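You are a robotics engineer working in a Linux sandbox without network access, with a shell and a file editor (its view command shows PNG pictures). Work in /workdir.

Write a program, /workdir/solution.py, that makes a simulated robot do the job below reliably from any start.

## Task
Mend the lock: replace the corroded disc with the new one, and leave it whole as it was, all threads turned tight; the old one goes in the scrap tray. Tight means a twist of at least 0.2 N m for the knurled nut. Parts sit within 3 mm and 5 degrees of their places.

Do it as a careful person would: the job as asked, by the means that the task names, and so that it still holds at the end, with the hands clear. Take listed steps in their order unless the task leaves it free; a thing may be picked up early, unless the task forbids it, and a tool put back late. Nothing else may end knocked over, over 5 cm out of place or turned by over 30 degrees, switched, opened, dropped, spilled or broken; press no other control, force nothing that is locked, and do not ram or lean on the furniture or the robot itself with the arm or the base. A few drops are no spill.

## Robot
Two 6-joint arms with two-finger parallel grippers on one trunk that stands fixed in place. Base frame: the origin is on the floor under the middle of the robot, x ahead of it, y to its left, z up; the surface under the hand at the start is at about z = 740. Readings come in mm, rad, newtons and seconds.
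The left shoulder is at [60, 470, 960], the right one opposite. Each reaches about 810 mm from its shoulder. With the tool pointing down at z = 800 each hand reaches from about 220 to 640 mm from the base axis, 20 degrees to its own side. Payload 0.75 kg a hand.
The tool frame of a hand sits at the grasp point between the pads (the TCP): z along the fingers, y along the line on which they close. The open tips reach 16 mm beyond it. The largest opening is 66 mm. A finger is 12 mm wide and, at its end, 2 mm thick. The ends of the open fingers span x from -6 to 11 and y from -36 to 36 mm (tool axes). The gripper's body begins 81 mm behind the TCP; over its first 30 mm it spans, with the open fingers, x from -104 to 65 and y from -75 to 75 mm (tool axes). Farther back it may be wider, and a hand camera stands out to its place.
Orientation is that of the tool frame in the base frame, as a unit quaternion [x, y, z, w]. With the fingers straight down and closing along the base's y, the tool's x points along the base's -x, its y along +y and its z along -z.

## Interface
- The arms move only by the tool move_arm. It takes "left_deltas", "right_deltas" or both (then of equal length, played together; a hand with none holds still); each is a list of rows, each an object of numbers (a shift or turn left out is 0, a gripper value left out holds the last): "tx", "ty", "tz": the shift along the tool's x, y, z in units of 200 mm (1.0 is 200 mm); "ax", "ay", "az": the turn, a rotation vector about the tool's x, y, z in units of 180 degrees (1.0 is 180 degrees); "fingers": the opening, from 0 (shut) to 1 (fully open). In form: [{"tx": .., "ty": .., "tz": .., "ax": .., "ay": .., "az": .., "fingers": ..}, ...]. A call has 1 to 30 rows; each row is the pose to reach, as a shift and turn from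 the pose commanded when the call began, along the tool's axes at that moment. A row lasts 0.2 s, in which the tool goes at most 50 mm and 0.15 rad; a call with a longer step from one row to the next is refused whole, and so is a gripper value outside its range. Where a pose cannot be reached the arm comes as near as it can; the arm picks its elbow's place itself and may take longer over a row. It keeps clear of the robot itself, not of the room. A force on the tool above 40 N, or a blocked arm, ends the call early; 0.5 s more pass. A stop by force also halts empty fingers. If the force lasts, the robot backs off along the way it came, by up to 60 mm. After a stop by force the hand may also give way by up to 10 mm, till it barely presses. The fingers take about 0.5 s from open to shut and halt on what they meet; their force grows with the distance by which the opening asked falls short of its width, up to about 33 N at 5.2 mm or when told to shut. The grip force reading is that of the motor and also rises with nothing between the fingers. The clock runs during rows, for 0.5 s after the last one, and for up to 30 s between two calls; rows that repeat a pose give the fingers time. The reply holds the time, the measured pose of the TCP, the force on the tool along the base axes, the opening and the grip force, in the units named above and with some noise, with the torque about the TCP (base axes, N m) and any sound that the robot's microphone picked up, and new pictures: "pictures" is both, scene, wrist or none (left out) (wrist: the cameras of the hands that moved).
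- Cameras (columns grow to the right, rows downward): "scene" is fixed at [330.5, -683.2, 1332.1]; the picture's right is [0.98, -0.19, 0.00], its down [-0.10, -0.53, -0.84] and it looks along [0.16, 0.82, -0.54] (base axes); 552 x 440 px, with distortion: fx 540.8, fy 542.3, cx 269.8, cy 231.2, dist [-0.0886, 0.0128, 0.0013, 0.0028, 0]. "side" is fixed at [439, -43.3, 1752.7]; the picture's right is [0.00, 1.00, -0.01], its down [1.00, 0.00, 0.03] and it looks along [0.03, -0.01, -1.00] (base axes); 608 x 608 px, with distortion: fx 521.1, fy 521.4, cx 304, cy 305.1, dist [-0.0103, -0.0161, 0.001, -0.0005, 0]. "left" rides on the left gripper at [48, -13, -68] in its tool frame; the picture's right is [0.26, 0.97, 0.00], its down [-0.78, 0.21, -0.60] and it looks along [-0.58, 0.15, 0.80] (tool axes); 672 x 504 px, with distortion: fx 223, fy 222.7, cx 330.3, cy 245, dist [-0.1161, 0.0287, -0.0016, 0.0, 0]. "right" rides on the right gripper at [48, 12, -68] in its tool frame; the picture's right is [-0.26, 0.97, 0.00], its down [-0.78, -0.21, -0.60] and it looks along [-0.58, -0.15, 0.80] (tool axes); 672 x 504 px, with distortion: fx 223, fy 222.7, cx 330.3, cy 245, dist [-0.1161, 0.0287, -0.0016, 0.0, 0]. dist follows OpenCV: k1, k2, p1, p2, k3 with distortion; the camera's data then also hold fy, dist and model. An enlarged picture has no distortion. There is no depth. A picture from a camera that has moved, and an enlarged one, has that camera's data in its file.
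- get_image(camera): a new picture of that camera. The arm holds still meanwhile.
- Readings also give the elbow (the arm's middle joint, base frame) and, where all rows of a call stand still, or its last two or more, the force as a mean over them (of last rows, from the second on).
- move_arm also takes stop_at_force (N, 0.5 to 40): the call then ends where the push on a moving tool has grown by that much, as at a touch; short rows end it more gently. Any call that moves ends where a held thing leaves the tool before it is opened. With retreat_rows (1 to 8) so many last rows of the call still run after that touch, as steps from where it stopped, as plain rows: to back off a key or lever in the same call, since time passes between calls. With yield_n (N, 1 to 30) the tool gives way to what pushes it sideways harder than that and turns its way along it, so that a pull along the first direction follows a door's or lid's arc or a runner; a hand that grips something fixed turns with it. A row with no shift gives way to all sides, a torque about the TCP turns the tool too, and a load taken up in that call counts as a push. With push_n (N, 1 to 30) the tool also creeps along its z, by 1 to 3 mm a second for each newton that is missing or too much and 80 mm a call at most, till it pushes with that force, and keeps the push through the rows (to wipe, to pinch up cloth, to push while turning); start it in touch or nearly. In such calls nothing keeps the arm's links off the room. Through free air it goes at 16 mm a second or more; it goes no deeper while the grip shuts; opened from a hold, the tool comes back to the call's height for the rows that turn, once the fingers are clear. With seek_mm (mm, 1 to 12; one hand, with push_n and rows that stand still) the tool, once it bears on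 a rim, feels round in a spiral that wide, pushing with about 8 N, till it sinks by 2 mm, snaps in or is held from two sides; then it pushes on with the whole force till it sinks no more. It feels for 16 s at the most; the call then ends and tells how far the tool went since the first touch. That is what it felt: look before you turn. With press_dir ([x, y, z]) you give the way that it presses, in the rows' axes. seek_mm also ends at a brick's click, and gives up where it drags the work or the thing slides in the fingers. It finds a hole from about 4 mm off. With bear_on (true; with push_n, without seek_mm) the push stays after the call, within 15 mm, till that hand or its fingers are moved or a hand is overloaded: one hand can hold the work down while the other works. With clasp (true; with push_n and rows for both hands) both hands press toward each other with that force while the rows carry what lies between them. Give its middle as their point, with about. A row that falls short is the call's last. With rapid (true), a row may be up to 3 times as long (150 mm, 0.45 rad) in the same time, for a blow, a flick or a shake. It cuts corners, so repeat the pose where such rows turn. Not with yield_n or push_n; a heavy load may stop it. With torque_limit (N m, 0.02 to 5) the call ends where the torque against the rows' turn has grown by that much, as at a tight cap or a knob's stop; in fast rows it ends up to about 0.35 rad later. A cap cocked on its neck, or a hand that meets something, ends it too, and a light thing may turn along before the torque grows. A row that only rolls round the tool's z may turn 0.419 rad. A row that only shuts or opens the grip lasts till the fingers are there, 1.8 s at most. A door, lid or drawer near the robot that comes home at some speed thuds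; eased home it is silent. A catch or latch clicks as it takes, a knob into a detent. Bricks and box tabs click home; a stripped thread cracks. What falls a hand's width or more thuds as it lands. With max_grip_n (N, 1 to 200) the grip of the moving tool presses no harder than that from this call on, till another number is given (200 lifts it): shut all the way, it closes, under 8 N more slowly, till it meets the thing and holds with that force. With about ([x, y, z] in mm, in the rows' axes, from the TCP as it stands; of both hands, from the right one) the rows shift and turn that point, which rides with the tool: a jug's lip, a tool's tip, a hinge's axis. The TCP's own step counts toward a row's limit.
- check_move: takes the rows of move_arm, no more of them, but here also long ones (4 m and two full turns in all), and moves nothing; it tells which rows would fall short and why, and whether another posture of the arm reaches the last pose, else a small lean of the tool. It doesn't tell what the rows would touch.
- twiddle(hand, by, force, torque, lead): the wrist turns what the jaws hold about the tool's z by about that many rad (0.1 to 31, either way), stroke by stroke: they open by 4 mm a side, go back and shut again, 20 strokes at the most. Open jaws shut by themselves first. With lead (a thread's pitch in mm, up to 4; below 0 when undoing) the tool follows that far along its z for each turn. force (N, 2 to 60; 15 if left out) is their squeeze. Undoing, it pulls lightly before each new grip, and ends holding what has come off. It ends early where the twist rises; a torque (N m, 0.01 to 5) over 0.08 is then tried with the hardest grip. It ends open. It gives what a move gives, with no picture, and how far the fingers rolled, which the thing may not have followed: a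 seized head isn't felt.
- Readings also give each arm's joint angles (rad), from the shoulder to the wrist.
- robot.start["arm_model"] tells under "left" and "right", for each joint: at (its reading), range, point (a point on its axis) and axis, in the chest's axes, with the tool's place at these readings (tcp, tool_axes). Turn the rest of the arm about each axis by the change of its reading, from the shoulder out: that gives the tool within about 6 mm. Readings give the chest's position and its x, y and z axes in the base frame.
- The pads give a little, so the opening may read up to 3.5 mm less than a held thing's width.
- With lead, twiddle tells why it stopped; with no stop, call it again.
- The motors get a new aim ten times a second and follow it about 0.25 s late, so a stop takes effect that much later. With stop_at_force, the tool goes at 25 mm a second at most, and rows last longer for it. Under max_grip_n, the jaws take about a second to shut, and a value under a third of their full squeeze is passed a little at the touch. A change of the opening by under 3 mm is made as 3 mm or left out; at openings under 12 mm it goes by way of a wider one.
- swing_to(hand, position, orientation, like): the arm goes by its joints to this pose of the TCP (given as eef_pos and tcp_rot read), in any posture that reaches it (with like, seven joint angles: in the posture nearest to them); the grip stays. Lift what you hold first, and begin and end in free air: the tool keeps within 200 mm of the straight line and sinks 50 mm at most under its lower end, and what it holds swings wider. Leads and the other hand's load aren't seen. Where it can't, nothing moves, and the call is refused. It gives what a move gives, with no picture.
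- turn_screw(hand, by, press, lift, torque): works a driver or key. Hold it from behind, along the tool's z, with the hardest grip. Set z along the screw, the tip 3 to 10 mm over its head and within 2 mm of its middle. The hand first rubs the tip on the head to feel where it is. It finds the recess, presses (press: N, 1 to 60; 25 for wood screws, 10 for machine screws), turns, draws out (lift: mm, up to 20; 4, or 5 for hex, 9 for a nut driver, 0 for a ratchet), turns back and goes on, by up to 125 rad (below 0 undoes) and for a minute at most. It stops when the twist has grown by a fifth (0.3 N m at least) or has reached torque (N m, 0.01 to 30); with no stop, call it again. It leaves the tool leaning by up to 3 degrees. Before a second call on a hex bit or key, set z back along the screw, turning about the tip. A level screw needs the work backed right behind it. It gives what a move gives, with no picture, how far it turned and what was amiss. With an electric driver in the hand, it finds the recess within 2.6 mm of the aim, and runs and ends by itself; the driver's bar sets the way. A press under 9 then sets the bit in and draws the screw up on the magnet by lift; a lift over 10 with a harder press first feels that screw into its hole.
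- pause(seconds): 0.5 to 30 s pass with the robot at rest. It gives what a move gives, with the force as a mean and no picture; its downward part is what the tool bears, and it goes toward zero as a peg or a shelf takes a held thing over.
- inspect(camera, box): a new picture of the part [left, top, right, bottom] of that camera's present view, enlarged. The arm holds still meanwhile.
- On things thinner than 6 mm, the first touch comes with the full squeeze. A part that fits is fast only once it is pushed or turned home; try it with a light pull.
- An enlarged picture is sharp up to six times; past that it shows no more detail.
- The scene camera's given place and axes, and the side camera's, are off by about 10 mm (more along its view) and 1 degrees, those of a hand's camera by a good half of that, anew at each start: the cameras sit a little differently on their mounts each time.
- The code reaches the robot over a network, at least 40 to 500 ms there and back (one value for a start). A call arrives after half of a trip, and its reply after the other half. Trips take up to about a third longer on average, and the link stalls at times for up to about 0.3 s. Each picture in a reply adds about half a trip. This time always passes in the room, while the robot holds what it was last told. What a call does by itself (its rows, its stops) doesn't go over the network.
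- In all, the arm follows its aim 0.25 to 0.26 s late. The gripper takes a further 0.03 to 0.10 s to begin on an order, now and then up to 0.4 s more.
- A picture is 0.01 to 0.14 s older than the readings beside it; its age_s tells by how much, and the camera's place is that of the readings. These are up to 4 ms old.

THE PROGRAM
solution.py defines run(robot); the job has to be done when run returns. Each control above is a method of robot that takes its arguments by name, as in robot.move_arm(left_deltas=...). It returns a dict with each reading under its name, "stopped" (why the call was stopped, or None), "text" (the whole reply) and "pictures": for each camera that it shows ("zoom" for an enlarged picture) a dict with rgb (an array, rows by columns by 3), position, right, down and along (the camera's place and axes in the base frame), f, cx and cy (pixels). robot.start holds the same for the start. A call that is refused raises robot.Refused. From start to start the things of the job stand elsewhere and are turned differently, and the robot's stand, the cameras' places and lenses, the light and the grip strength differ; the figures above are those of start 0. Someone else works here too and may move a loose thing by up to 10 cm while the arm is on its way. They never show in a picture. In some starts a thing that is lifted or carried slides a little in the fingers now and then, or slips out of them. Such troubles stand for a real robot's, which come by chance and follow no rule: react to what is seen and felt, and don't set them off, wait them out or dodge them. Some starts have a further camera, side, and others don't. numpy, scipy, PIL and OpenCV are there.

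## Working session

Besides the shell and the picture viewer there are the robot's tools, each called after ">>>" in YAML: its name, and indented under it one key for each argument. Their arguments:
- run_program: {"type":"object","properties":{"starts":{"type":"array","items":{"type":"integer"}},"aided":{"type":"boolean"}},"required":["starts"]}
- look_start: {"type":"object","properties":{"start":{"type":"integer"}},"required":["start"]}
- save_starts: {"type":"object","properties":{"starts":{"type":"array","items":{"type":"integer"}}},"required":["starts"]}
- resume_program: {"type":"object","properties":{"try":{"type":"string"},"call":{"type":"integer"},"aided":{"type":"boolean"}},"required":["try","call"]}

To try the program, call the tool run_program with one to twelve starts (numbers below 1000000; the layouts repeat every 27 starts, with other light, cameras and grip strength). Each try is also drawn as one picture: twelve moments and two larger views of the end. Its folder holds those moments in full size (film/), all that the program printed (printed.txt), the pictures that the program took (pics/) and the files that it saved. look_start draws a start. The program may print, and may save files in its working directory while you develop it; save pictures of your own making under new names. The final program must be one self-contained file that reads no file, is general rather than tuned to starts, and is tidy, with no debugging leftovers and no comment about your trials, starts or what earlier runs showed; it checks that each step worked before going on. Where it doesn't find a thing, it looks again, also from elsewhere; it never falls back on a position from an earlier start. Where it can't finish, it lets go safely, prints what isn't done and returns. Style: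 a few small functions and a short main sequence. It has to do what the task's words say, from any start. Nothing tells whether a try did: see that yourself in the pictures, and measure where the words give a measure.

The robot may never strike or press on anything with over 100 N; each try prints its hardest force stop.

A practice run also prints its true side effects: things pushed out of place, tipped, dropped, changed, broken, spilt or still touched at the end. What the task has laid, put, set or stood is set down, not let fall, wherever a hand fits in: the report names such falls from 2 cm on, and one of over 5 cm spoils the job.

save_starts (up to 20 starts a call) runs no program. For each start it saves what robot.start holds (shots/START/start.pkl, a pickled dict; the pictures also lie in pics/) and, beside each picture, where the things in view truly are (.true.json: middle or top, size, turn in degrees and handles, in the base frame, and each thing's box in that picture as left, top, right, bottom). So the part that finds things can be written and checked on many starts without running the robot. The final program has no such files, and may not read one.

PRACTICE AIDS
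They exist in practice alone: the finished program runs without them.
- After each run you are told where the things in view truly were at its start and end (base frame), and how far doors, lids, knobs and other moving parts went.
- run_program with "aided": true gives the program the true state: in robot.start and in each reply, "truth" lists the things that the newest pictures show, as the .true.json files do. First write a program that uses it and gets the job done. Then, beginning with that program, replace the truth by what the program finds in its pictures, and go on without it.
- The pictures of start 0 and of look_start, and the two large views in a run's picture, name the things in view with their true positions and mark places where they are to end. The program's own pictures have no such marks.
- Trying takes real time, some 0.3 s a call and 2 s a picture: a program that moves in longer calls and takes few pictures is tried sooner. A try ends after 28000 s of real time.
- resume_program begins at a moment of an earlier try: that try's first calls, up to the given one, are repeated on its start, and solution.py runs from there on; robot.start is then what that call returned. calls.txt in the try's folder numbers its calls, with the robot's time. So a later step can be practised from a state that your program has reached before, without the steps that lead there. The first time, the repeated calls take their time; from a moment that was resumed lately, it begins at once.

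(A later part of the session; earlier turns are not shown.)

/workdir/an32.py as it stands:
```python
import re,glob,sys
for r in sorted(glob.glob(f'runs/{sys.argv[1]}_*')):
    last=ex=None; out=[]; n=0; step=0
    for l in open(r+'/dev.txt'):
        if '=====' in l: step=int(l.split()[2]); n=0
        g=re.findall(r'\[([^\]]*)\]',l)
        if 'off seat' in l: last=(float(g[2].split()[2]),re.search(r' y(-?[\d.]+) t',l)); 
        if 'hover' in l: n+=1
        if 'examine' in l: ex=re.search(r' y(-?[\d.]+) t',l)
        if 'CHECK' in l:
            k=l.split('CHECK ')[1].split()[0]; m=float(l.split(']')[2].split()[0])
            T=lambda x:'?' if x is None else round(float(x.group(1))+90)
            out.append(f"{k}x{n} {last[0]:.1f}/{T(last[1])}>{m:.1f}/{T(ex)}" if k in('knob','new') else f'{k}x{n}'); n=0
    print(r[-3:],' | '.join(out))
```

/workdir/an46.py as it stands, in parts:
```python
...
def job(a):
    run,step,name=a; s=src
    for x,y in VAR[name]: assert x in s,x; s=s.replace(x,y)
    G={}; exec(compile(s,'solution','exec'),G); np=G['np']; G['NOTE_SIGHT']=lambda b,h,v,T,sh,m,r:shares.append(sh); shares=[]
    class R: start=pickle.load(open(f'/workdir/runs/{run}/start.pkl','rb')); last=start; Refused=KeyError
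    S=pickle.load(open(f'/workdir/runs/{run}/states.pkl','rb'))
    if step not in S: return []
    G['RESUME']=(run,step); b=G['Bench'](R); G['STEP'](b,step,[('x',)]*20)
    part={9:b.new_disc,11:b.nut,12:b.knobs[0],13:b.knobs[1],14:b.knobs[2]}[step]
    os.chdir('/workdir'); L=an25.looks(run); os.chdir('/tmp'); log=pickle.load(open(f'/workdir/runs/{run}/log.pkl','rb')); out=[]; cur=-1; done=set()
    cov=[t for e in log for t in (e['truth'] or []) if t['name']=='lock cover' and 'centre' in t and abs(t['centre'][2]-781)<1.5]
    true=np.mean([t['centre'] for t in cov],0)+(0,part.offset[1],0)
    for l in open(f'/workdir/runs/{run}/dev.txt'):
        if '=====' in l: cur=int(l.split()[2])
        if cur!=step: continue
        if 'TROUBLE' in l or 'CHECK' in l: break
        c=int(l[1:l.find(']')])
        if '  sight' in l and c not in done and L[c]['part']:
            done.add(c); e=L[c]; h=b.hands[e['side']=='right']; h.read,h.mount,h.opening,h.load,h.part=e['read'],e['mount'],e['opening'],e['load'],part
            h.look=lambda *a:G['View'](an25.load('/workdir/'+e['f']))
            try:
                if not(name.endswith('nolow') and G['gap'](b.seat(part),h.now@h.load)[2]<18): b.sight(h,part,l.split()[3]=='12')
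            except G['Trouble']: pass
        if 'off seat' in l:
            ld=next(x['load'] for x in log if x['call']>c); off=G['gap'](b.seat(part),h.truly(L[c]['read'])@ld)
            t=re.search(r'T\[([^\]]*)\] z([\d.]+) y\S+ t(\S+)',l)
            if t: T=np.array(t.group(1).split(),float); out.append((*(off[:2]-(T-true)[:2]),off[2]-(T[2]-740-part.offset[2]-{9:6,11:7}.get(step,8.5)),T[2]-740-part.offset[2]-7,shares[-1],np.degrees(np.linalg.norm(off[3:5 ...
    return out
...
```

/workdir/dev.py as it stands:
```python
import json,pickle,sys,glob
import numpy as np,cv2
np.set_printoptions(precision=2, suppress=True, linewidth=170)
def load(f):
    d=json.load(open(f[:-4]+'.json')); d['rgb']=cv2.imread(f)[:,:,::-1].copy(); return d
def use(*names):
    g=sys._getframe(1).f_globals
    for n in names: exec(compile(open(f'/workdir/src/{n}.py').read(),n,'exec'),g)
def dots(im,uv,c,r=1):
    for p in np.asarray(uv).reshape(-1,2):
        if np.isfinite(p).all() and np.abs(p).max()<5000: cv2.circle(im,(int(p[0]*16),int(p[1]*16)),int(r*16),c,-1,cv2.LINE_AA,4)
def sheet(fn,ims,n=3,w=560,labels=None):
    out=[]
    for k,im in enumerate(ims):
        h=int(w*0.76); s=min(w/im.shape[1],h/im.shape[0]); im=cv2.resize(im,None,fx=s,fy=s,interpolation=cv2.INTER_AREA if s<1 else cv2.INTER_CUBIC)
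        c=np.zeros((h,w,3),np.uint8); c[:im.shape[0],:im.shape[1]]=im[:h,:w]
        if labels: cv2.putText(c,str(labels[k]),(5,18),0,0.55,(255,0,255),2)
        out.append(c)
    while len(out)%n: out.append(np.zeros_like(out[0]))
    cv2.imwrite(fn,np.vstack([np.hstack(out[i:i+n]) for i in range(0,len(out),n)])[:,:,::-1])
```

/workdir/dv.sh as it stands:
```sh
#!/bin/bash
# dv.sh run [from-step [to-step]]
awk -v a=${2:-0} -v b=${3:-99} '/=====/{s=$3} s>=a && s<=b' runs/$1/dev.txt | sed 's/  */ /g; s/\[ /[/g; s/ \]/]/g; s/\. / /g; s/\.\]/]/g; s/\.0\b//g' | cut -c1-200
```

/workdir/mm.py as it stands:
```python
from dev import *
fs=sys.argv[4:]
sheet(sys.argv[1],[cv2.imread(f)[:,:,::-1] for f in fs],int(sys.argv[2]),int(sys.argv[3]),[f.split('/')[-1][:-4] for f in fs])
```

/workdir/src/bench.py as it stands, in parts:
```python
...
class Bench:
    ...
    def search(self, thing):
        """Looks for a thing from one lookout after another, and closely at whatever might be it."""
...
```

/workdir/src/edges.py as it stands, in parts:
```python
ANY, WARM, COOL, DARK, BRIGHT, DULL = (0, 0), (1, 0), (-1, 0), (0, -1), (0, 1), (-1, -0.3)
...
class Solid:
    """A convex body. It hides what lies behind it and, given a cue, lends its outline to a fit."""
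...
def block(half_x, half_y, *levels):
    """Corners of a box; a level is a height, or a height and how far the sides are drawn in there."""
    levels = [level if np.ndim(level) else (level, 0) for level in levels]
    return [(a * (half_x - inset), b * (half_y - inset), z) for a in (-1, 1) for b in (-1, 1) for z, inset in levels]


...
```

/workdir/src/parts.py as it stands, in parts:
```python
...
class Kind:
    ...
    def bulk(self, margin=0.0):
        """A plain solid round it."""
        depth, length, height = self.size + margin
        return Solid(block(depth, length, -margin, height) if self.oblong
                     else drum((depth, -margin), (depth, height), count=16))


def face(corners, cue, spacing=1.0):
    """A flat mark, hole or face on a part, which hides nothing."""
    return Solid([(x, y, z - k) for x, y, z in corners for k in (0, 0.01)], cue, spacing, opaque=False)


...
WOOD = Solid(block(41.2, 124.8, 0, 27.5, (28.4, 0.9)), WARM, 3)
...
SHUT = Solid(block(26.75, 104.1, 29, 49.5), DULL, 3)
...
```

>>> run_program:
  starts: [319,359,381,382,384,385,388,390,392,393,396,403]
  aided: true

```text
start 319: the program ran to its end; ended at 1140 s after 640 calls; force stops 0; side effects: none; picture: runs/040_start319/film.png
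truly, at the start (base frame, mm): disc middle [249.0, 56.0, 746.0], turned -113.0 degrees; lock cover middle [467.0, 22.0, 781.0], turned -90.0 degrees; knurled nut middle [467.0, -52.0, 797.0], turned -90.0 degrees; lock knob middle [467.0, 95.0, 799.0], turned -90.0 degrees; lock knob middle [467.0, 49.0, 799.0], turned -90.0 degrees; lock knob middle [467.0, 3.0, 799.0], turned -90.0 degrees; scrap top [434.0, 269.0, 744.0], turned -104.0 degrees; scrap tray middle [434.0, 269.0, 751.0], turned -104.0 degrees
truly, at the end (base frame, mm): disc middle [467.0, 49.0, 779.0], turned -90.0 degrees; lock cover middle [467.0, 23.0, 781.0], turned -90.0 degrees; knurled nut middle [467.0, -52.0, 797.0], turned 74.0 degrees; lock knob middle [467.0, 95.0, 799.0], turned -90.0 degrees; lock knob middle [467.0, 49.0, 799.0], turned -89.0 degrees; lock knob middle [467.0, 2.0, 799.0], turned -89.0 degrees; corroded disc middle [439.0, 270.0, 750.0], turned -33.0 degrees; scrap top [434.0, 269.0, 744.0], turned -104.0 degrees; scrap tray middle [434.0, 269.0, 751.0], turned -104.0 degrees
The lock is mended.

start 359: the program ran to its end; ended at 1585 s after 893 calls; force stops 0; side effects: none; picture: runs/040_start359/film.png
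truly, at the start (base frame, mm): disc middle [559.0, 113.0, 746.0], turned -176.0 degrees; lock cover middle [467.0, 22.0, 781.0], turned -90.0 degrees; knurled nut middle [467.0, -52.0, 797.0], turned -90.0 degrees; lock knob middle [467.0, 95.0, 799.0], turned -90.0 degrees; lock knob middle [467.0, 49.0, 799.0], turned -90.0 degrees; lock knob middle [467.0, 3.0, 799.0], turned -90.0 degrees; scrap top [385.0, 306.0, 744.0], turned -76.0 degrees; scrap tray middle [385.0, 306.0, 751.0], turned -76.0 degrees; leaflet middle [738.0, 45.0, 873.0], turned -86.0 degrees
truly, at the end (base frame, mm): disc middle [467.0, 48.0, 779.0], turned -90.0 degrees; lock cover middle [468.0, 23.0, 781.0], turned -90.0 degrees; knurled nut middle [467.0, -52.0, 797.0], turned -103.0 degrees; lock knob middle [467.0, 95.0, 799.0], turned -90.0 degrees; lock knob middle [467.0, 49.0, 799.0], turned -90.0 degrees; lock knob middle [467.0, 3.0, 799.0], turned -90.0 degrees; corroded disc middle [387.0, 300.0, 750.0], turned -108.0 degrees; scrap top [386.0, 306.0, 744.0], turned -76.0 degrees; scrap tray middle [386.0, 306.0, 751.0], turned -76.0 degrees
The lock is mended.

start 381: the program ran to its end; ended at 1188 s after 636 calls; force stops 0; side effects: none; picture: runs/040_start381/film.png
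truly, at the start (base frame, mm): disc middle [401.0, -229.0, 746.0], turned 157.0 degrees; lock cover middle [467.0, 22.0, 781.0], turned -90.0 degrees; knurled nut middle [467.0, -52.0, 797.0], turned -90.0 degrees; lock knob middle [467.0, 95.0, 799.0], turned -90.0 degrees; lock knob middle [467.0, 49.0, 799.0], turned -90.0 degrees; lock knob middle [467.0, 3.0, 799.0], turned -90.0 degrees; scrap top [512.0, 274.0, 744.0], turned -52.0 degrees; scrap tray middle [512.0, 274.0, 751.0], turned -52.0 degrees; leaflet middle [780.0, -88.0, 873.0], turned -99.0 degrees
truly, at the end (base frame, mm): disc middle [467.0, 95.0, 779.0], turned -90.0 degrees; disc middle [467.0, 48.0, 779.0], turned -89.0 degrees; disc middle [467.0, 3.0, 779.0], turned -90.0 degrees; lock cover middle [467.0, 22.0, 781.0], turned -90.0 degrees; knurled nut middle [467.0, -52.0, 797.0], turned 73.0 degrees; lock knob middle [467.0, 94.0, 799.0], turned -90.0 degrees; lock knob middle [467.0, 49.0, 799.0], turned -88.0 degrees; lock knob middle [467.0, 2.0, 799.0], turned -91.0 degrees; corroded disc middle [518.0, 276.0, 750.0], turned -40.0 degrees; scrap top [512.0, 274.0, 744.0], turned -52.0 degrees; scrap tray middle [512.0, 274.0, 751.0], turned -52.0 degrees
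The lock is mended.

start 382: the program ran to its end; ended at 1077 s after 613 calls; force stops 0; side effects: none; picture: runs/040_start382/film.png
truly, at the start (base frame, mm): disc middle [294.0, -137.0, 746.0], turned -87.0 degrees; lock cover middle [467.0, 23.0, 781.0], turned -90.0 degrees; knurled nut middle [467.0, -51.0, 797.0], turned -90.0 degrees; lock knob middle [467.0, 95.0, 799.0], turned -90.0 degrees; lock knob middle [467.0, 49.0, 799.0], turned -90.0 degrees; lock knob middle [467.0, 3.0, 799.0], turned -90.0 degrees; scrap top [474.0, 342.0, 744.0], turned -120.0 degrees; scrap tray middle [474.0, 342.0, 751.0], turned -120.0 degrees
truly, at the end (base frame, mm): disc middle [467.0, 95.0, 779.0], turned -90.0 degrees; disc middle [467.0, 49.0, 779.0], turned -89.0 degrees; disc middle [467.0, 3.0, 779.0], turned -90.0 degrees; lock cover middle [466.0, 23.0, 781.0], turned -90.0 degrees; knurled nut middle [467.0, -51.0, 797.0], turned 71.0 degrees; lock knob middle [467.0, 95.0, 799.0], turned -88.0 degrees; lock knob middle [467.0, 49.0, 799.0], turned -89.0 degrees; lock knob middle [467.0, 3.0, 799.0], turned -88.0 degrees; corroded disc middle [479.0, 344.0, 750.0], turned -37.0 degrees; scrap top [474.0, 342.0, 744.0], turned -120.0 degrees; scrap tray middle [474.0, 342.0, 751.0], turned -120.0 degrees
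The lock is mended.

start 384: the program ran to its end; ended at 1463 s after 754 calls; force stops 0; side effects: none; picture: runs/040_start384/film.png
truly, at the start (base frame, mm): disc middle [329.0, -19.0, 746.0], turned -92.0 degrees; lock cover middle [467.0, 72.0, 781.0], turned -90.0 degrees; knurled nut middle [467.0, -2.0, 797.0], turned -90.0 degrees; lock knob middle [467.0, 144.0, 799.0], turned -90.0 degrees; lock knob middle [467.0, 98.0, 799.0], turned -90.0 degrees; lock knob middle [467.0, 53.0, 799.0], turned -90.0 degrees; scrap top [413.0, 360.0, 744.0], turned -115.0 degrees; scrap tray middle [413.0, 360.0, 751.0], turned -115.0 degrees
truly, at the end (base frame, mm): disc middle [467.0, 98.0, 779.0], turned -90.0 degrees; lock cover middle [467.0, 72.0, 781.0], turned -90.0 degrees; knurled nut middle [467.0, -2.0, 797.0], turned 49.0 degrees; lock knob middle [467.0, 144.0, 799.0], turned -89.0 degrees; lock knob middle [467.0, 98.0, 799.0], turned -90.0 degrees; lock knob middle [467.0, 52.0, 799.0], turned -89.0 degrees; corroded disc middle [417.0, 359.0, 750.0], turned -65.0 degrees; scrap top [413.0, 360.0, 744.0], turned -114.0 degrees; scrap tray middle [413.0, 360.0, 751.0], turned -114.0 degrees
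The lock is mended.

start 385: the program ran to its end; ended at 1234 s after 669 calls; force stops 0; side effects: none; picture: runs/040_start385/film.png
truly, at the start (base frame, mm): disc middle [458.0, -182.0, 746.0], turned -117.0 degrees; lock cover middle [467.0, 22.0, 781.0], turned -90.0 degrees; knurled nut middle [467.0, -52.0, 797.0], turned -90.0 degrees; lock knob middle [467.0, 95.0, 799.0], turned -90.0 degrees; lock knob middle [467.0, 49.0, 799.0], turned -90.0 degrees; lock knob middle [467.0, 3.0, 799.0], turned -90.0 degrees; scrap top [440.0, 276.0, 744.0], turned -55.0 degrees; scrap tray middle [440.0, 276.0, 751.0], turned -55.0 degrees; leaflet middle [750.0, 49.0, 873.0], turned -94.0 degrees
truly, at the end (base frame, mm): disc middle [468.0, 48.0, 779.0], turned -90.0 degrees; lock cover middle [467.0, 23.0, 781.0], turned -90.0 degrees; knurled nut middle [467.0, -52.0, 797.0], turned 59.0 degrees; lock knob middle [467.0, 95.0, 799.0], turned -90.0 degrees; lock knob middle [467.0, 48.0, 799.0], turned -89.0 degrees; lock knob middle [467.0, 2.0, 799.0], turned -88.0 degrees; corroded disc middle [444.0, 274.0, 750.0], turned -86.0 degrees; scrap top [441.0, 276.0, 744.0], turned -55.0 degrees; scrap tray middle [441.0, 276.0, 751.0], turned -55.0 degrees
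The lock is mended.

start 388: the program ran to its end; ended at 1109 s after 686 calls; force stops 0; side effects: none; picture: runs/040_start388/film.png
truly, at the start (base frame, mm): disc middle [296.0, 94.0, 746.0], turned -15.0 degrees; lock cover middle [467.0, 22.0, 781.0], turned -90.0 degrees; knurled nut middle [467.0, -52.0, 797.0], turned -90.0 degrees; lock knob middle [467.0, 95.0, 799.0], turned -90.0 degrees; lock knob middle [467.0, 49.0, 799.0], turned -90.0 degrees; lock knob middle [467.0, 3.0, 799.0], turned -90.0 degrees; scrap top [429.0, 310.0, 744.0], turned -58.0 degrees; scrap tray middle [429.0, 310.0, 751.0], turned -58.0 degrees
truly, at the end (base frame, mm): disc middle [467.0, 95.0, 779.0], turned -90.0 degrees; disc middle [467.0, 49.0, 779.0], turned -90.0 degrees; disc middle [467.0, 3.0, 779.0], turned -90.0 degrees; lock cover middle [466.0, 22.0, 781.0], turned -90.0 degrees; knurled nut middle [467.0, -52.0, 797.0], turned 62.0 degrees; lock knob middle [467.0, 94.0, 799.0], turned -89.0 degrees; lock knob middle [467.0, 48.0, 799.0], turned -89.0 degrees; lock knob middle [467.0, 2.0, 799.0], turned -88.0 degrees; corroded disc middle [431.0, 310.0, 750.0], turned -88.0 degrees; scrap top [429.0, 310.0, 744.0], turned -58.0 degrees; scrap tray middle [429.0, 310.0, 751.0], turned -58.0 degrees
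The lock is mended.

start 390: the program ran to its end; ended at 1367 s after 672 calls; force stops 0; side effects: none; picture: runs/040_start390/film.png
truly, at the start (base frame, mm): disc middle [564.0, -82.0, 746.0], turned 159.0 degrees; lock cover middle [467.0, 22.0, 781.0], turned -90.0 degrees; knurled nut middle [467.0, -52.0, 797.0], turned -90.0 degrees; lock knob middle [467.0, 95.0, 799.0], turned -90.0 degrees; lock knob middle [467.0, 49.0, 799.0], turned -90.0 degrees; lock knob middle [467.0, 3.0, 799.0], turned -90.0 degrees; scrap top [374.0, 270.0, 744.0], turned -74.0 degrees; scrap tray middle [374.0, 270.0, 751.0], turned -74.0 degrees
truly, at the end (base frame, mm): disc middle [467.0, 95.0, 779.0], turned -90.0 degrees; disc middle [467.0, 49.0, 779.0], turned -89.0 degrees; disc middle [467.0, 3.0, 779.0], turned -90.0 degrees; lock cover middle [468.0, 22.0, 781.0], turned -90.0 degrees; knurled nut middle [467.0, -52.0, 797.0], turned 73.0 degrees; lock knob middle [467.0, 94.0, 799.0], turned -89.0 degrees; lock knob middle [467.0, 48.0, 799.0], turned -89.0 degrees; lock knob middle [467.0, 3.0, 799.0], turned -90.0 degrees; corroded disc middle [379.0, 270.0, 750.0], turned -99.0 degrees; scrap top [374.0, 270.0, 744.0], turned -74.0 degrees; scrap tray middle [374.0, 270.0, 751.0], turned -74.0 degrees
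The lock is mended.

start 392: the program ran to its end; ended at 1246 s after 662 calls; force stops 0; side effects: none; picture: runs/040_start392/film.png
truly, at the start (base frame, mm): disc middle [422.0, -163.0, 746.0], turned 141.0 degrees; lock cover middle [467.0, 22.0, 781.0], turned -90.0 degrees; knurled nut middle [467.0, -52.0, 797.0], turned -90.0 degrees; lock knob middle [467.0, 95.0, 799.0], turned -90.0 degrees; lock knob middle [467.0, 49.0, 799.0], turned -90.0 degrees; lock knob middle [467.0, 3.0, 799.0], turned -90.0 degrees; scrap top [532.0, 271.0, 744.0], turned -114.0 degrees; scrap tray middle [532.0, 271.0, 751.0], turned -114.0 degrees
truly, at the end (base frame, mm): disc middle [467.0, 95.0, 779.0], turned -90.0 degrees; disc middle [467.0, 48.0, 779.0], turned -90.0 degrees; disc middle [467.0, 3.0, 779.0], turned -90.0 degrees; lock cover middle [467.0, 22.0, 781.0], turned -90.0 degrees; knurled nut middle [467.0, -52.0, 797.0], turned 74.0 degrees; lock knob middle [467.0, 94.0, 799.0], turned -90.0 degrees; lock knob middle [467.0, 48.0, 799.0], turned -90.0 degrees; lock knob middle [467.0, 3.0, 799.0], turned -88.0 degrees; corroded disc middle [538.0, 270.0, 750.0], turned -46.0 degrees; scrap top [532.0, 271.0, 744.0], turned -114.0 degrees; scrap tray middle [532.0, 271.0, 751.0], turned -114.0 degrees
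The lock is mended.

start 393: the program ran to its end; ended at 1144 s after 639 calls; force stops 0; side effects: none; picture: runs/040_start393/film.png
truly, at the start (base frame, mm): disc middle [545.0, -141.0, 746.0], turned 14.0 degrees; lock cover middle [467.0, 22.0, 781.0], turned -90.0 degrees; knurled nut middle [467.0, -52.0, 797.0], turned -90.0 degrees; lock knob middle [467.0, 95.0, 799.0], turned -90.0 degrees; lock knob middle [467.0, 49.0, 799.0], turned -90.0 degrees; lock knob middle [467.0, 3.0, 799.0], turned -90.0 degrees; scrap top [440.0, 270.0, 744.0], turned -52.0 degrees; scrap tray middle [440.0, 270.0, 751.0], turned -52.0 degrees; leaflet middle [733.0, -3.0, 873.0], turned -74.0 degrees
truly, at the end (base frame, mm): disc middle [467.0, 48.0, 779.0], turned -90.0 degrees; lock cover middle [467.0, 22.0, 781.0], turned -90.0 degrees; knurled nut middle [467.0, -52.0, 797.0], turned 73.0 degrees; lock knob middle [467.0, 94.0, 799.0], turned -90.0 degrees; lock knob middle [467.0, 49.0, 799.0], turned -89.0 degrees; lock knob middle [467.0, 2.0, 799.0], turned -89.0 degrees; corroded disc middle [441.0, 267.0, 750.0], turned -74.0 degrees; scrap top [440.0, 270.0, 744.0], turned -52.0 degrees; scrap tray middle [440.0, 270.0, 751.0], turned -52.0 degrees
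The lock is mended.

start 396: the program ran to its end; ended at 1207 s after 711 calls; force stops 0; side effects: none; picture: runs/040_start396/film.png
truly, at the start (base frame, mm): disc middle [514.0, -132.0, 746.0], turned -151.0 degrees; lock cover middle [467.0, 22.0, 781.0], turned -90.0 degrees; knurled nut middle [467.0, -52.0, 797.0], turned -90.0 degrees; lock knob middle [467.0, 95.0, 799.0], turned -90.0 degrees; lock knob middle [467.0, 49.0, 799.0], turned -90.0 degrees; lock knob middle [467.0, 3.0, 799.0], turned -90.0 degrees; scrap top [422.0, 298.0, 744.0], turned -89.0 degrees; scrap tray middle [422.0, 298.0, 751.0], turned -89.0 degrees; leaflet middle [712.0, 63.0, 873.0], turned -83.0 degrees
truly, at the end (base frame, mm): disc middle [467.0, 95.0, 779.0], turned -90.0 degrees; disc middle [467.0, 48.0, 779.0], turned -90.0 degrees; lock cover middle [467.0, 22.0, 781.0], turned -90.0 degrees; knurled nut middle [467.0, -52.0, 797.0], turned 62.0 degrees; lock knob middle [467.0, 95.0, 799.0], turned -93.0 degrees; lock knob middle [467.0, 49.0, 799.0], turned -89.0 degrees; lock knob middle [467.0, 2.0, 799.0], turned -89.0 degrees; corroded disc middle [427.0, 299.0, 750.0], turned -18.0 degrees; scrap top [422.0, 298.0, 744.0], turned -89.0 degrees; scrap tray middle [422.0, 298.0, 751.0], turned -89.0 degrees
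The lock is mended.

start 403: the program ran to its end; ended at 1192 s after 693 calls; force stops 0; side effects: none; picture: runs/040_start403/film.png
truly, at the start (base frame, mm): disc middle [434.0, -165.0, 746.0], turned -76.0 degrees; lock cover middle [467.0, 22.0, 781.0], turned -90.0 degrees; knurled nut middle [467.0, -52.0, 797.0], turned -90.0 degrees; lock knob middle [467.0, 95.0, 799.0], turned -90.0 degrees; lock knob middle [467.0, 49.0, 799.0], turned -90.0 degrees; lock knob middle [467.0, 3.0, 799.0], turned -90.0 degrees; scrap top [445.0, 341.0, 744.0], turned -53.0 degrees; scrap tray middle [445.0, 341.0, 751.0], turned -53.0 degrees
truly, at the end (base frame, mm): lock cover middle [466.0, 23.0, 781.0], turned -90.0 degrees; knurled nut middle [467.0, -52.0, 797.0], turned 72.0 degrees; lock knob middle [467.0, 94.0, 799.0], turned -89.0 degrees; lock knob middle [467.0, 48.0, 799.0], turned -89.0 degrees; lock knob middle [467.0, 2.0, 799.0], turned -89.0 degrees; corroded disc middle [449.0, 341.0, 750.0], turned -72.0 degrees; scrap top [445.0, 341.0, 744.0], turned -53.0 degrees; scrap tray middle [445.0, 341.0, 751.0], turned -53.0 degrees
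The lock is mended.
```

```bash
cd /workdir && cp -r src bak/src_040 && grep -E "TROUBLE|CRASH" runs/040_*/dev.txt | cut -c1-150; python3 an32.py 040 | tail -16 | cut -c1-200
```

```text
runs/040_start359/dev.txt:[452] TROUBLE the nut does not catch its thread
runs/040_start359/dev.txt:[474] TROUBLE the right arm was stopped: stopped in row 8 (right hand): the held thing left the tool; the commanded pose is 
runs/040_start384/dev.txt:[689] TROUBLE the knob does not sit right
runs/040_start385/dev.txt:[332] TROUBLE the left arm was stopped: stopped in row 7 (left hand): the held thing left the tool; the commanded pose is no
319 newx1 0.4/0>0.1/0 | coverx1 | nutx1 | knobx1 0.7/0>-0.1/0 | knobx1 0.5/1>1.7/1 | knobx1 0.3/1>0.5/1
359 newx1 0.0/0>-0.2/0 | coverx2 | nutx8 | knobx2 0.3/0>0.9/0 | knobx1 0.4/0>0.7/0 | knobx2 0.0/0>0.8/0
381 newx1 0.6/1>0.6/1 | coverx2 | nutx1 | knobx2 0.4/1>0.5/0 | knobx1 0.6/1>2.3/2 | knobx1 -1.2/0>-0.4/-1
382 newx1 0.6/1>0.6/1 | coverx1 | nutx1 | knobx1 1.7/1>1.7/2 | knobx1 0.9/1>0.8/1 | knobx1 0.6/1>1.9/2
384 newx1 0.4/0>0.4/0 | coverx2 | nutx1 | knobx1 1.4/1>1.2/1 | knobx1 0.8/0>0.6/0 | knobx1 2.9/3>3.8/3 | knobx1 1.7/1>2.1/1
385 newx1 0.4/0>0.3/0 | coverx1 | nutx1 | knobx3 1.0/0>0.4/0 | knobx1 1.1/1>1.9/1 | knobx1 0.6/1>2.0/2
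388 newx2 0.2/0>0.2/0 | coverx3 | nutx1 | knobx3 0.8/1>1.1/1 | knobx1 0.3/1>1.7/1 | knobx1 3.0/2>2.7/2
390 newx1 0.9/1>0.8/1 | coverx1 | nutx1 | knobx3 2.0/1>1.4/1 | knobx1 1.1/1>1.0/1 | knobx1 0.4/0>-0.3/0
392 newx1 -0.4/0>-0.3/0 | coverx1 | nutx1 | knobx4 1.2/0>0.2/0 | knobx1 1.0/0>0.8/0 | knobx2 0.4/1>2.5/2
393 newx1 0.4/0>-0.0/0 | coverx1 | nutx1 | knobx1 0.9/0>0.1/0 | knobx1 1.5/1>1.5/1 | knobx1 1.2/1>1.8/1
396 newx1 0.1/0>-0.2/0 | coverx1 | nutx1 | knobx2 0.7/0>-2.9/-3 | knobx6 0.8/1>1.6/1 | knobx1 0.5/1>2.0/1
403 newx2 0.0/0>0.1/0 | coverx2 | nutx4 | knobx4 1.7/1>1.3/1 | knobx1 1.1/1>1.8/1 | knobx1 1.1/0>0.6/1
```

View /workdir/runs/040_start359/film.png

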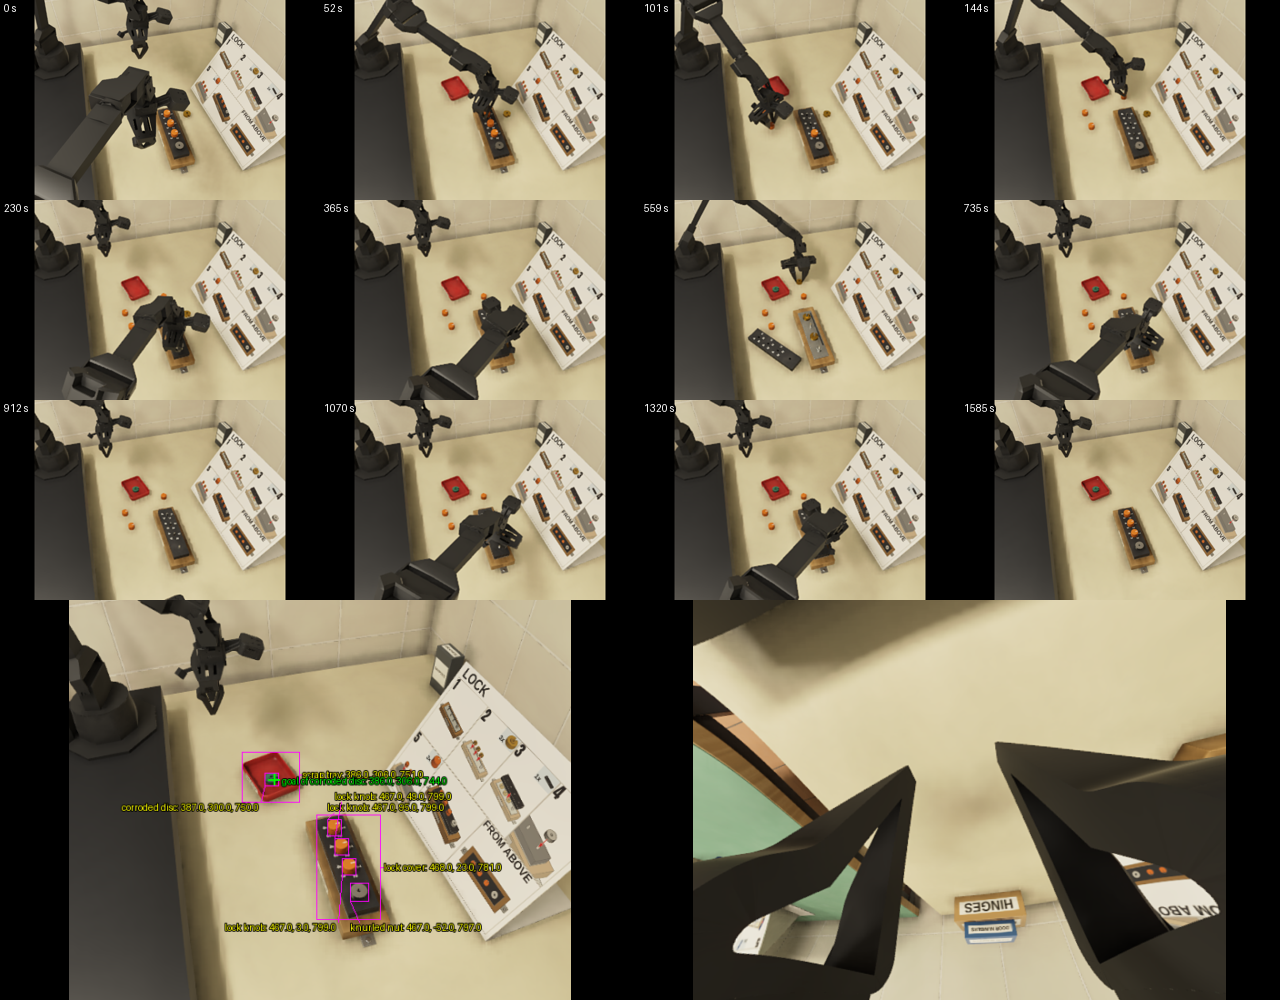

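```bash
cd /workdir && ./dv.sh 040_start359 11 12 2>/dev/null | head -5; for s in 359 403; do awk '/===== 11/{f=1} /===== 12/{f=0} f' runs/040_start$s/dev.txt | grep -E "sought|hover|off seat|TROUBLE|!!|grasp|sight" | cut -c1-210 | head -48; echo; done
```

```text
[365] ===== 11 screw the nut tight t None real 601
[372] examine nut up 0.91 [1.3 -0.7 2.4] [1.1 0.5 -0] at [329.5 -229.6 741.6] 61.9 T[330 -232 747] z740 y121 t0
[374] examine nut up 0.94 [-0 -0.5 -0.2] [1.6 0.7 -0] at [329.5 -230.3 741.4] 61.9 T[330 -232 747] z740 y121 t0
[375] landed [-1 0.2 0.4]
[379] load nut 0.96 1 [-0.4 1.3 0.1] [1.9 0.6 -0] w 24.9
[379] grasp knob right 1.4 52.0 0.35
[382]   sight r 12 0.68 [-3.9  0.3  1.3] [-0.1 -1.8 -0.2]
[387]   sight r 0 0.88 [-2.  -0.2  3.1] [-0.  0.  0.]
[388] off seat [-2.2 -0.1 28.9] [ 0.3 -0.1  0. ] [0.1 1.  1.4] T[471. -52. 820.] z813.0 y62.0 t1
[389] hover [1.  0.2 1.2] [-5.7 -4.5  1.4] T[474. -53. 807.] z800.0 y62.0 t1
[390] !! right t 706.3 [474.2 -44.2 801. ] F [-0.9 -0.7  1.5] w 24.9 stopped in row 3 (right hand): it sank and bears again, or is held from two sides; the commanded pose is now the measured one []
[390] sought [ 8.9 10.4  5.5] [-0.9 -0.7  1.5] T[481. -43. 798.] z789.0 y62.0 t6
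[400]   sight r 0 1.0 [-0.3 -0.2  0.1] [ 0.   0.  -0.1]
[401] off seat [-2.5 -3.8 26. ] [-4.2  5.1  0.1] [-2.8 -2.5  0.1] T[471. -55. 818.] z808.0 y62.0 t8
[402] hover [0.4 0.5 0.5] [ 3.7  3.8 -2.5] T[472. -54. 807.] z800.0 y62.0 t1
[403] !! right t 734.8 [473.1 -42.1 799. ] F [-0.6  0.2  3.1] w 24.9 stopped in row 3 (right hand): it sank and bears again, or is held from two sides; the commanded pose is now the measured one []
[403] sought [ 7.5 12.2  4.1] [-0.6  0.2  3.1] T[480. -41. 797.] z790.0 y62.0 t1
[413]   sight r 0 0.89 [-1.3 -0.8 -0.8] [ 0.  0. -0.]
[414] off seat [-2.7 -4.9 27.2] [-1.8  1.9 -0.1] [1.1 1.3 1.6] T[472. -56. 821.] z813.0 y62.0 t4
[415] hover [ 0.7  0.1 -0.4] [ 5.2  5.7 -2.2] T[473. -55. 807.] z800.0 y63.0 t1
[416] !! right t 762.6 [476.9 -56.5 797.9] F [0.1 0.9 0.6] w 24.9 stopped in row 3 (right hand): it sank and bears again, or is held from two sides; the commanded pose is now the measured one []
[416] sought [11.  -2.4  3.2] [0.1 0.9 0.6] T[485. -55. 797.] z790.0 y62.0 t2
[425]   sight r 0 0.89 [-0.4 -0.6 -0.5] [ 0. -0. -0.]
[426] off seat [-2.5 -5.4 27.9] [-1.   1.   0.1] [1.8 0.7 0.5] T[472. -56. 822.] z814.0 y63.0 t3
[427] hover [ 1.  -0.1  0.5] [ 1.5 -0.1  2.2] T[473. -55. 808.] z801.0 y63.0 t1
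[428] !! right t 791.8 [475.2 -55.5 797.4] F [-1.   0.   2.2] w 24.9 stopped in row 3 (right hand): it sank and bears again, or is held from two sides; the commanded pose is now the measured one []
[428] sought [ 9.  -1.6  2.7] [-1.   0.   2.2] T[484. -54. 797.] z790.0 y62.0 t1
[438]   sight r 0 0.79 [-2.3 -0.1  5.4] [-0. -0.  0.]
[439] off seat [-3.9 -2.7 31.5] [-0.1 -0.  -0. ] [ 0.5 -0.1  1.1] T[473. -53. 821.] z813.0 y62.0 t1
[440] hover [0.4 1.9 4. ] [-0.7 -0.1  7.5] T[474. -52. 807.] z800.0 y62.0 t1
[441] !! right t 821.7 [473.8 -54.5 802.7] F [-0.5 -0.1  2. ] w 24.9 stopped in row 3 (right hand): it sank and bears again, or is held from two sides; the commanded pose is now the measured one []
[441] sought [ 7.6 -0.6  8.1] [-0.5 -0.1  2. ] T[485. -53. 797.] z790.0 y62.0 t1
[452] TROUBLE the nut does not catch its thread
[473] grasp knob right 1.8 52.0 0.4
[474] !! right t 873.9 [ 388.6 -134.4  833.6] F [ 0.1 -0.5 -0.4] w 0.0 stopped in row 8 (right hand): the held thing left the tool; the commanded pose is now the measured one []
[474] TROUBLE the right arm was stopped: stopped in row 8 (right hand): the held thing left the tool; the commanded pose is now the measured one
[544] grasp knob right 1.8 52.0 0.4
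[547]   sight r 12 0.85 [ 7.7  1.7 -7.4] [-0.1  1.4  0.2]
[553]   sight r 0 0.9 [-1.8  0.4  4.6] [-0.   0.   0.1]
[554] off seat [-0.6 -0.3 30.8] [-0.7  1.6 -0.1] [0.1 0.7 0.9] T[470. -53. 821.] z814.0 y-73.0 t2
[555] hover [2.1 0.9 2.3] [ 1.5  0.  13.2] T[473. -52. 807.] z800.0 y-73.0 t1
[556] !! right t 1039.8 [478.9 -53.5 800.3] F [0. 0. 3.] w 24.9 stopped in row 3 (right hand): it sank and bears again, or is held from two sides; the commanded pose is now the measured one []
[556] sought [13.6  1.   5.9] [0. 0. 3.] T[485. -53. 797.] z790.0 y-73.0 t0
[565]   sight r 0 0.99 [ 3.9 -1.2 -6.6] [ 0.   0.  -0.2]
[566] off seat [ 0.9 -3.1 18.7] [-0.9  1.7 -0.1] [-1.6 -1.9  1.4] T[468. -54. 816.] z808.0 y-73.0 t2
[567] hover [-0.1 -0.6 -2.9] [ 6.5  5.7 -2.1] T[465. -53. 808.] z801.0 y-73.0 t0
[568] !! right t 1068.3 [475.9 -39.1 793.1] F [0.4 1.1 2.7] w 24.9 stopped in row 3 (right hand): it sank and bears again, or is held from two sides; the commanded pose is now the measured one []
[568] sought [10.5 15.5 -1.1] [0.4 1.1 2.7] T[477. -37. 797.] z790.0 y-73.0 t0
[578]   sight r 0 0.97 [-0.1 -0.7  0.1] [ 0.   0.  -0.1]
[579] off seat [-2.4 -4.9 27.5] [-2.   2.3 -0. ] [1.6 0.7 1.3] T[465. -55. 825.] z817.0 y-73.0 t3
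[580] hover [ 0.  -0.6 -0.5] [ 5.9  4.7 -2. ] T[464. -54. 811.] z804.0 y-73.0 t0
[581] !! right t 1095.1 [465.4 -54.4 798.6] F [-4.6 -5.   6.4] w 24.9 stopped in row 3 (right hand): it sank and bears again, or is held from two sides; the commanded pose is now the measured one []
[582] sought [-0.3 -0.2  4.7] [ 1.   0.8 -1.4] T[467. -51. 803.] z796.0 y-74.0 t0

[376] grasp knob right 1.4 50.0 0.35
[379]   sight r 12 0.76 [ 1.9 -0.1 -1.3] [-0.2  0.4 -0.1]
[384]   sight r 0 0.93 [-0.8  0.2  1.4] [-0.  0. -0.]
[385] off seat [-0.1  0.5 26.8] [-2.9  2.2  0.1] [1.1 1.7 0. ] T[466. -51. 824.] z816.0 y72.0 t3
[386] hover [0.6 0.  0.4] [ 6.2  6.3 -1.5] T[467. -51. 811.] z804.0 y72.0 t1
[387] !! right t 679.9 [479.4 -40.8 798.8] F [-2.4 -2.1  1.3] w 25.0 stopped in row 3 (right hand): it sank and bears again, or is held from two sides; the commanded pose is now the measured one []
[387] sought [12.9 12.1  0.3] [-2.4 -2.1  1.3] T[479. -39. 798.] z789.0 y72.0 t4
[397]   sight r 0 0.98 [ 0.3 -0.4  0. ] [ 0. -0. -0.]
[398] off seat [-1.1 -3.1 26.1] [-5.3  5.  -0.1] [1.5 1.6 1. ] T[465. -54. 823.] z814.0 y72.0 t7
[399] hover [0.8 0.5 0.3] [ 4.8  5.8 -2.2] T[466. -52. 810.] z803.0 y72.0 t1
[400] !! right t 708.2 [476.7 -39.2 798.6] F [-1.3 -0.8  1.5] w 25.0 stopped in row 3 (right hand): it sank and bears again, or is held from two sides; the commanded pose is now the measured one []
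[400] sought [10.  13.5  0.5] [-1.3 -0.8  1.5] T[477. -38. 797.] z790.0 y72.0 t1
[410]   sight r 0 0.83 [ 0.  -0.3 -0.5] [-0. -0. -0.]
[411] off seat [-3.6 -2.2 27.6] [-3.5  3.1  0.4] [1.1 1.  0.7] T[463. -53. 824.] z816.0 y72.0 t4
[412] hover [0.8 0.1 0.5] [ 4.   5.8 -2.7] T[465. -53. 811.] z804.0 y72.0 t1
[413] !! right t 735.9 [474.7 -36.9 798.8] F [-1.7 -1.5  2. ] w 25.0 stopped in row 3 (right hand): it sank and bears again, or is held from two sides; the commanded pose is now the measured one []
[413] sought [ 8.  15.6  1. ] [-1.7 -1.5  2. ] T[475. -36. 798.] z789.0 y71.0 t4
[423]   sight r 0 0.78 [ 0.4 -0.5 -0.2] [ 0.  -0.  -0.1]
[424] off seat [-2.6 -4.2 26.7] [-1.3  0.7  0.1] [0.6 0.  1.8] T[464. -55. 823.] z816.0 y72.0 t2
[425] hover [0.3 0.4 0.9] [0.8 0.7 1.8] T[464. -53. 812.] z805.0 y72.0 t1
[427] sought [ 0.3 -1.3  5.9] [-1.4 -2.3  6.6] T[467. -51. 803.] z796.0 y72.0 t0
[436] grasp knob right 1.4 50.0 0.35
[440]   sight r 12 0.88 [-1.1  1.  -0.3] [-0.2 -0.9 -0.1]
```

```bash
cd /workdir && cat > an58.py <<'E'
import glob,re,numpy as np
np.set_printoptions(precision=2,suppress=True,linewidth=200)
V=lambda s:[np.array(x.split(),float) for x in re.findall(r'\[([-\d. e]+)\]',s)[1:]]
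R={'nut':[],'knob':[],'disc':[],'cover':[]}
for f in sorted(glob.glob('runs/03[67]_*/dev.txt')+glob.glob('runs/04[0-9]_*/dev.txt')):
    L=open(f).read().split('\n'); step=0
    for i,l in enumerate(L):
        if '=====' in l: step=int(l.split()[2])
        if '] hover' in l and 'off seat' in L[i-1]:
            o=V(L[i-1]); h=V(l); k={9:'disc',10:'cover',11:'nut'}.get(step,'knob')
            if k=='nut':
                n=next((x for x in L[i+1:i+4] if 'sought' in x),None)
                if not n or len(V(n))<3: continue
                ok=V(n)[2][2]>801 and abs(V(n)[2][0]-467)<2
            else:
                nx=[x for x in L[i+1:] if re.search(r'\] (hover|CHECK|TROUBLE)',x)][:1]; ok=bool(nx) and 'CHECK' in nx[0]
            R[k].append((np.linalg.norm(o[0][:2]),np.linalg.norm(o[1][:2]),np.linalg.norm(h[1][:2]),ok))
for k,A in R.items():
    A=np.array(A); print(k,len(A),'ok',A[:,3].mean().round(2))
    for j,name,edges in ((0,'lat',(0,1.5,3,4.5,99)),(1,'tilt',(0,1,1.5,2.2,3,99)),(2,'F',(0,2,4,6,99))):
        print('   ',name,[f"<{b}: {int(A[m,3].sum())}/{m.sum()}" for a,b in zip(edges,edges[1:]) for m in [(A[:,j]>=a)&(A[:,j]<b)]])
E
python3 an58.py; P=runs/040_start359; python3 mm.py v/b.png 3 560 $P/d0382_*.jpg $P/d0387_*.jpg $P/d0400_*.jpg $P/d0547_*.jpg $P/d0553_*.jpg $P/d0565_*.jpg
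```

```text
nut 50 ok 0.8
    lat ['<1.5: 14/16', '<3: 18/19', '<4.5: 6/9', '<99: 2/6']
    tilt ['<1: 37/39', '<1.5: 1/2', '<2.2: 1/3', '<3: 0/1', '<99: 1/5']
    F ['<2: 26/29', '<4: 7/7', '<6: 3/4', '<99: 4/10']
knob 161 ok 0.6
    lat ['<1.5: 68/104', '<3: 24/52', '<4.5: 4/5', '<99: 0/0']
    tilt ['<1: 92/156', '<1.5: 4/5', '<2.2: 0/0', '<3: 0/0', '<99: 0/0']
    F ['<2: 47/73', '<4: 32/49', '<6: 6/18', '<99: 11/21']
disc 43 ok 0.77
    lat ['<1.5: 20/25', '<3: 11/16', '<4.5: 2/2', '<99: 0/0']
    tilt ['<1: 33/41', '<1.5: 0/0', '<2.2: 0/0', '<3: 0/1', '<99: 0/1']
    F ['<2: 26/31', '<4: 4/6', '<6: 3/3', '<99: 0/3']
cover 44 ok 0.75
    lat ['<1.5: 16/20', '<3: 14/21', '<4.5: 3/3', '<99: 0/0']
    tilt ['<1: 33/42', '<1.5: 0/1', '<2.2: 0/1', '<3: 0/0', '<99: 0/0']
    F ['<2: 19/24', '<4: 9/11', '<6: 3/4', '<99: 2/5']
```

View /workdir/v/b.png

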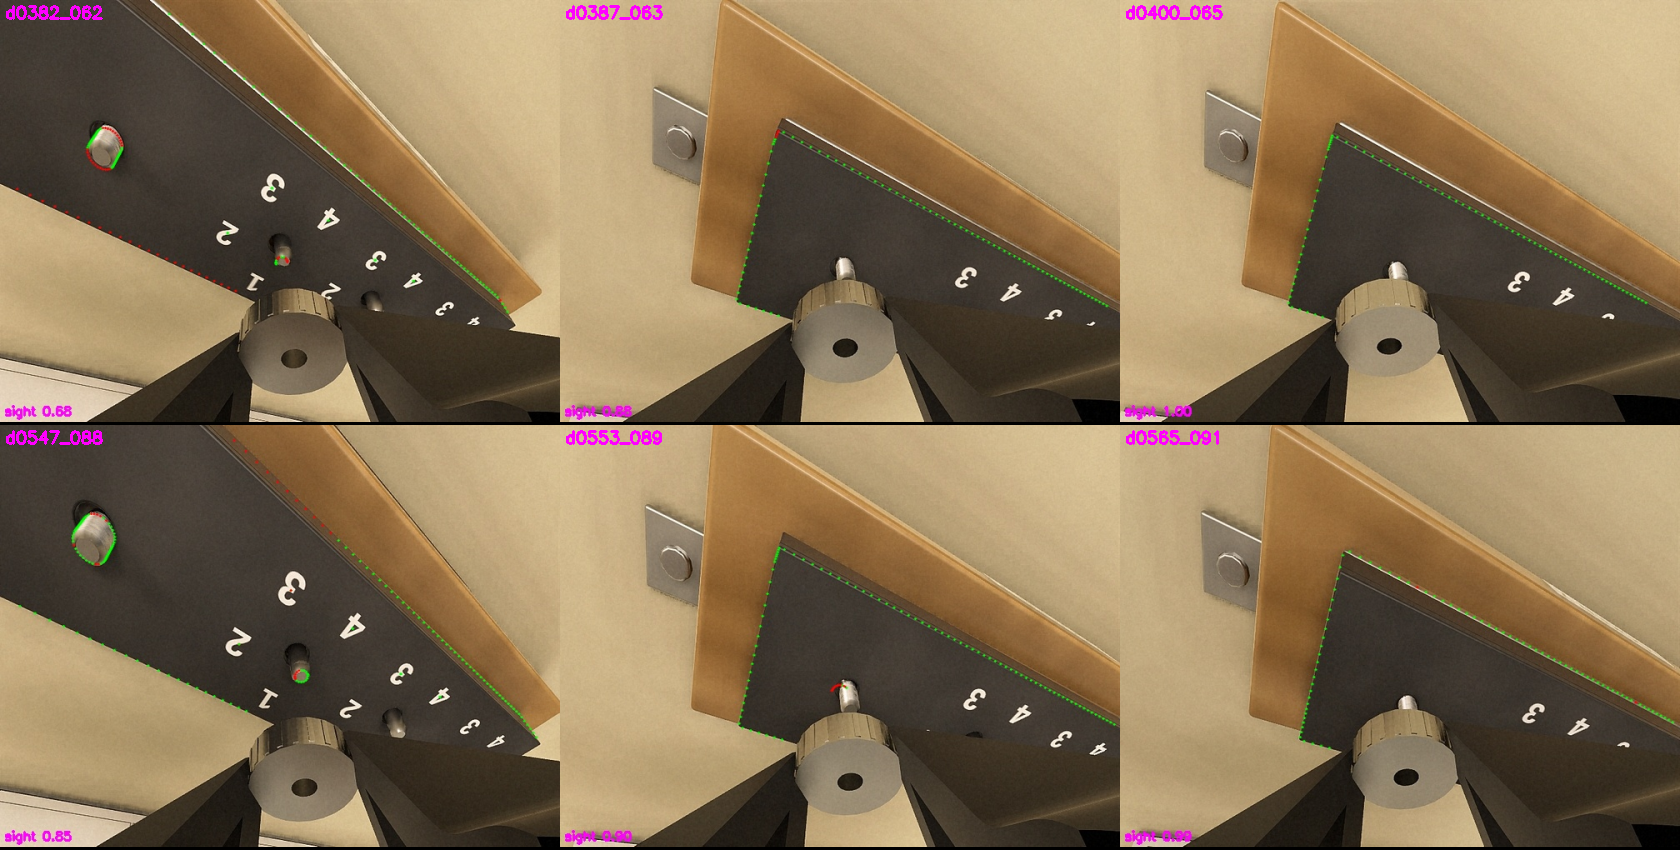

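```bash
cd /workdir && tail -4 an46.py | cut -c1-300; cat > var.txt <<'E'
{'now':[],
 'nofine':[("        pivot = (0, part.offset[1], 60)\n","        if not rough: return\n        pivot = (0, part.offset[1], 60)\n")],
 'top':[("solids = [WOOD, SHUT] if shut","solids = [WOOD, SHUT, face(block(26.2, 103.6, 49.7), ANY, 3)] if shut")],
 'lidonly':[("SHUT = Solid(block(26.75, 104.1, 29, 49.5), DULL, 3)","SHUT = Solid(block(26.75, 104.1, 32, 49.5), DULL, 3)")],
 'tight':[("leeway = [10 if reach else 3] * 3","leeway = [10 if reach else 0.5] * 3")],
 'bulk':[("self.part.kind.bulk(3)","self.part.kind.bulk(0.5)")],
}
E
sed -i "s/if 'TROUBLE' in l or 'CHECK' in l: break/if 'TROUBLE' in l or 'CHECK' in l or 'sought' in l: break/" an46.py; time python3 an46.py 037,040 "[(11,)]"
```

```text
        for name in VAR:
            with Pool(2) as p: A=np.array(sum(p.map(job,[(r,s,name) for r in runs for s in steps]),[]))
            for lab,m in (('high',A[:,3]>18),('low',A[:,3]<=18)):
                B=A[m]; C=np.array([B[B[:,6]==r][:,[0,1,2,5]].mean(0) for r in np.unique(B[:,6])]); print(steps,name,lab,len(B),'mean',C.mean(0),'rms',np.sqrt((C**2).mean(0)),'max',np.abs(B[:,[0,1,2,5]]).max(0),'share',B[:,4].min().round(2),flush=True)
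(11,) now high 21 mean [-0.32 -0.14  0.66 -0.91] rms [1.91 0.83 1.76 1.55] max [6.02 2.4  6.28 5.87] share 0.59/workdir/an46.py:41: RuntimeWarning: Mean of empty slice.
  B=A[m]; C=np.array([B[B[:,6]==r][:,[0,1,2,5]].mean(0) for r in np.unique(B[:,6])]); print(steps,name,lab,len(B),'mean',C.mean(0),'rms',np.sqrt((C**2).mean(0)),'max',np.abs(B[:,[0,1,2,5]]).max(0),'share',B[:,4].min().round(2),flush=True)
numpy/_core/_methods.py:144: RuntimeWarning: invalid value encountered in scalar divide
  ret = ret.dtype.type(ret / rcount)
Traceback (most recent call last):
  File "/workdir/an46.py", line 41, in <module>
    B=A[m]; C=np.array([B[B[:,6]==r][:,[0,1,2,5]].mean(0) for r in np.unique(B[:,6])]); print(steps,name,lab,len(B),'mean',C.mean(0),'rms',np.sqrt((C**2).mean(0)),'max',np.abs(B[:,[0,1,2,5]]).max(0),'share',B[:,4].min().round(2),flush=True)
                                                                                                                                                                         ~~~~~~~~~~~~~~~~~~~~~~~~~~^^^
ValueError: zero-size array to reduction operation maximum which has no identity

real	0m8.184s
user	0m12.958s
sys	0m1.205s
```

```bash
cd /workdir && sed -i "s/^                B=A\[m\];/                if not m.any(): continue\n                B=A[m];/" an46.py; time python3 an46.py 037,040 "[(11,)]"
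```

```text
(11,) now high 21 mean [-0.32 -0.14  0.66 -0.91] rms [1.91 0.83 1.76 1.55] max [6.02 2.4  6.28 5.87] share 0.59
(11,) nofine high 21 mean [ 0.5   0.1  -0.18 -0.92] rms [1.76 0.94 1.48 1.55] max [5.35 1.93 3.62 5.84] share 0.62
(11,) top high 21 mean [ 0.57  0.15 -0.09  0.09] rms [1.26 0.87 1.57 0.86] max [3.6  2.47 6.51 1.78] share 0.46
(11,) lidonly high 21 mean [-0.46 -0.17 -0.03 -0.02] rms [2.06 0.8  1.66 1.51] max [6.29 1.98 4.63 5.95] share 0.54
(11,) tight high 21 mean [-0.14  0.08 -0.22 -0.91] rms [1.71 0.89 1.31 1.55] max [5.05 2.34 3.75 5.86] share 0.59
(11,) bulk high 21 mean [-0.48  0.13  0.55 -0.57] rms [1.7  0.67 1.65 0.81] max [6.   1.07 6.27 1.76] share 0.76
real	0m42.831s
user	1m10.023s
sys	0m5.613s
```

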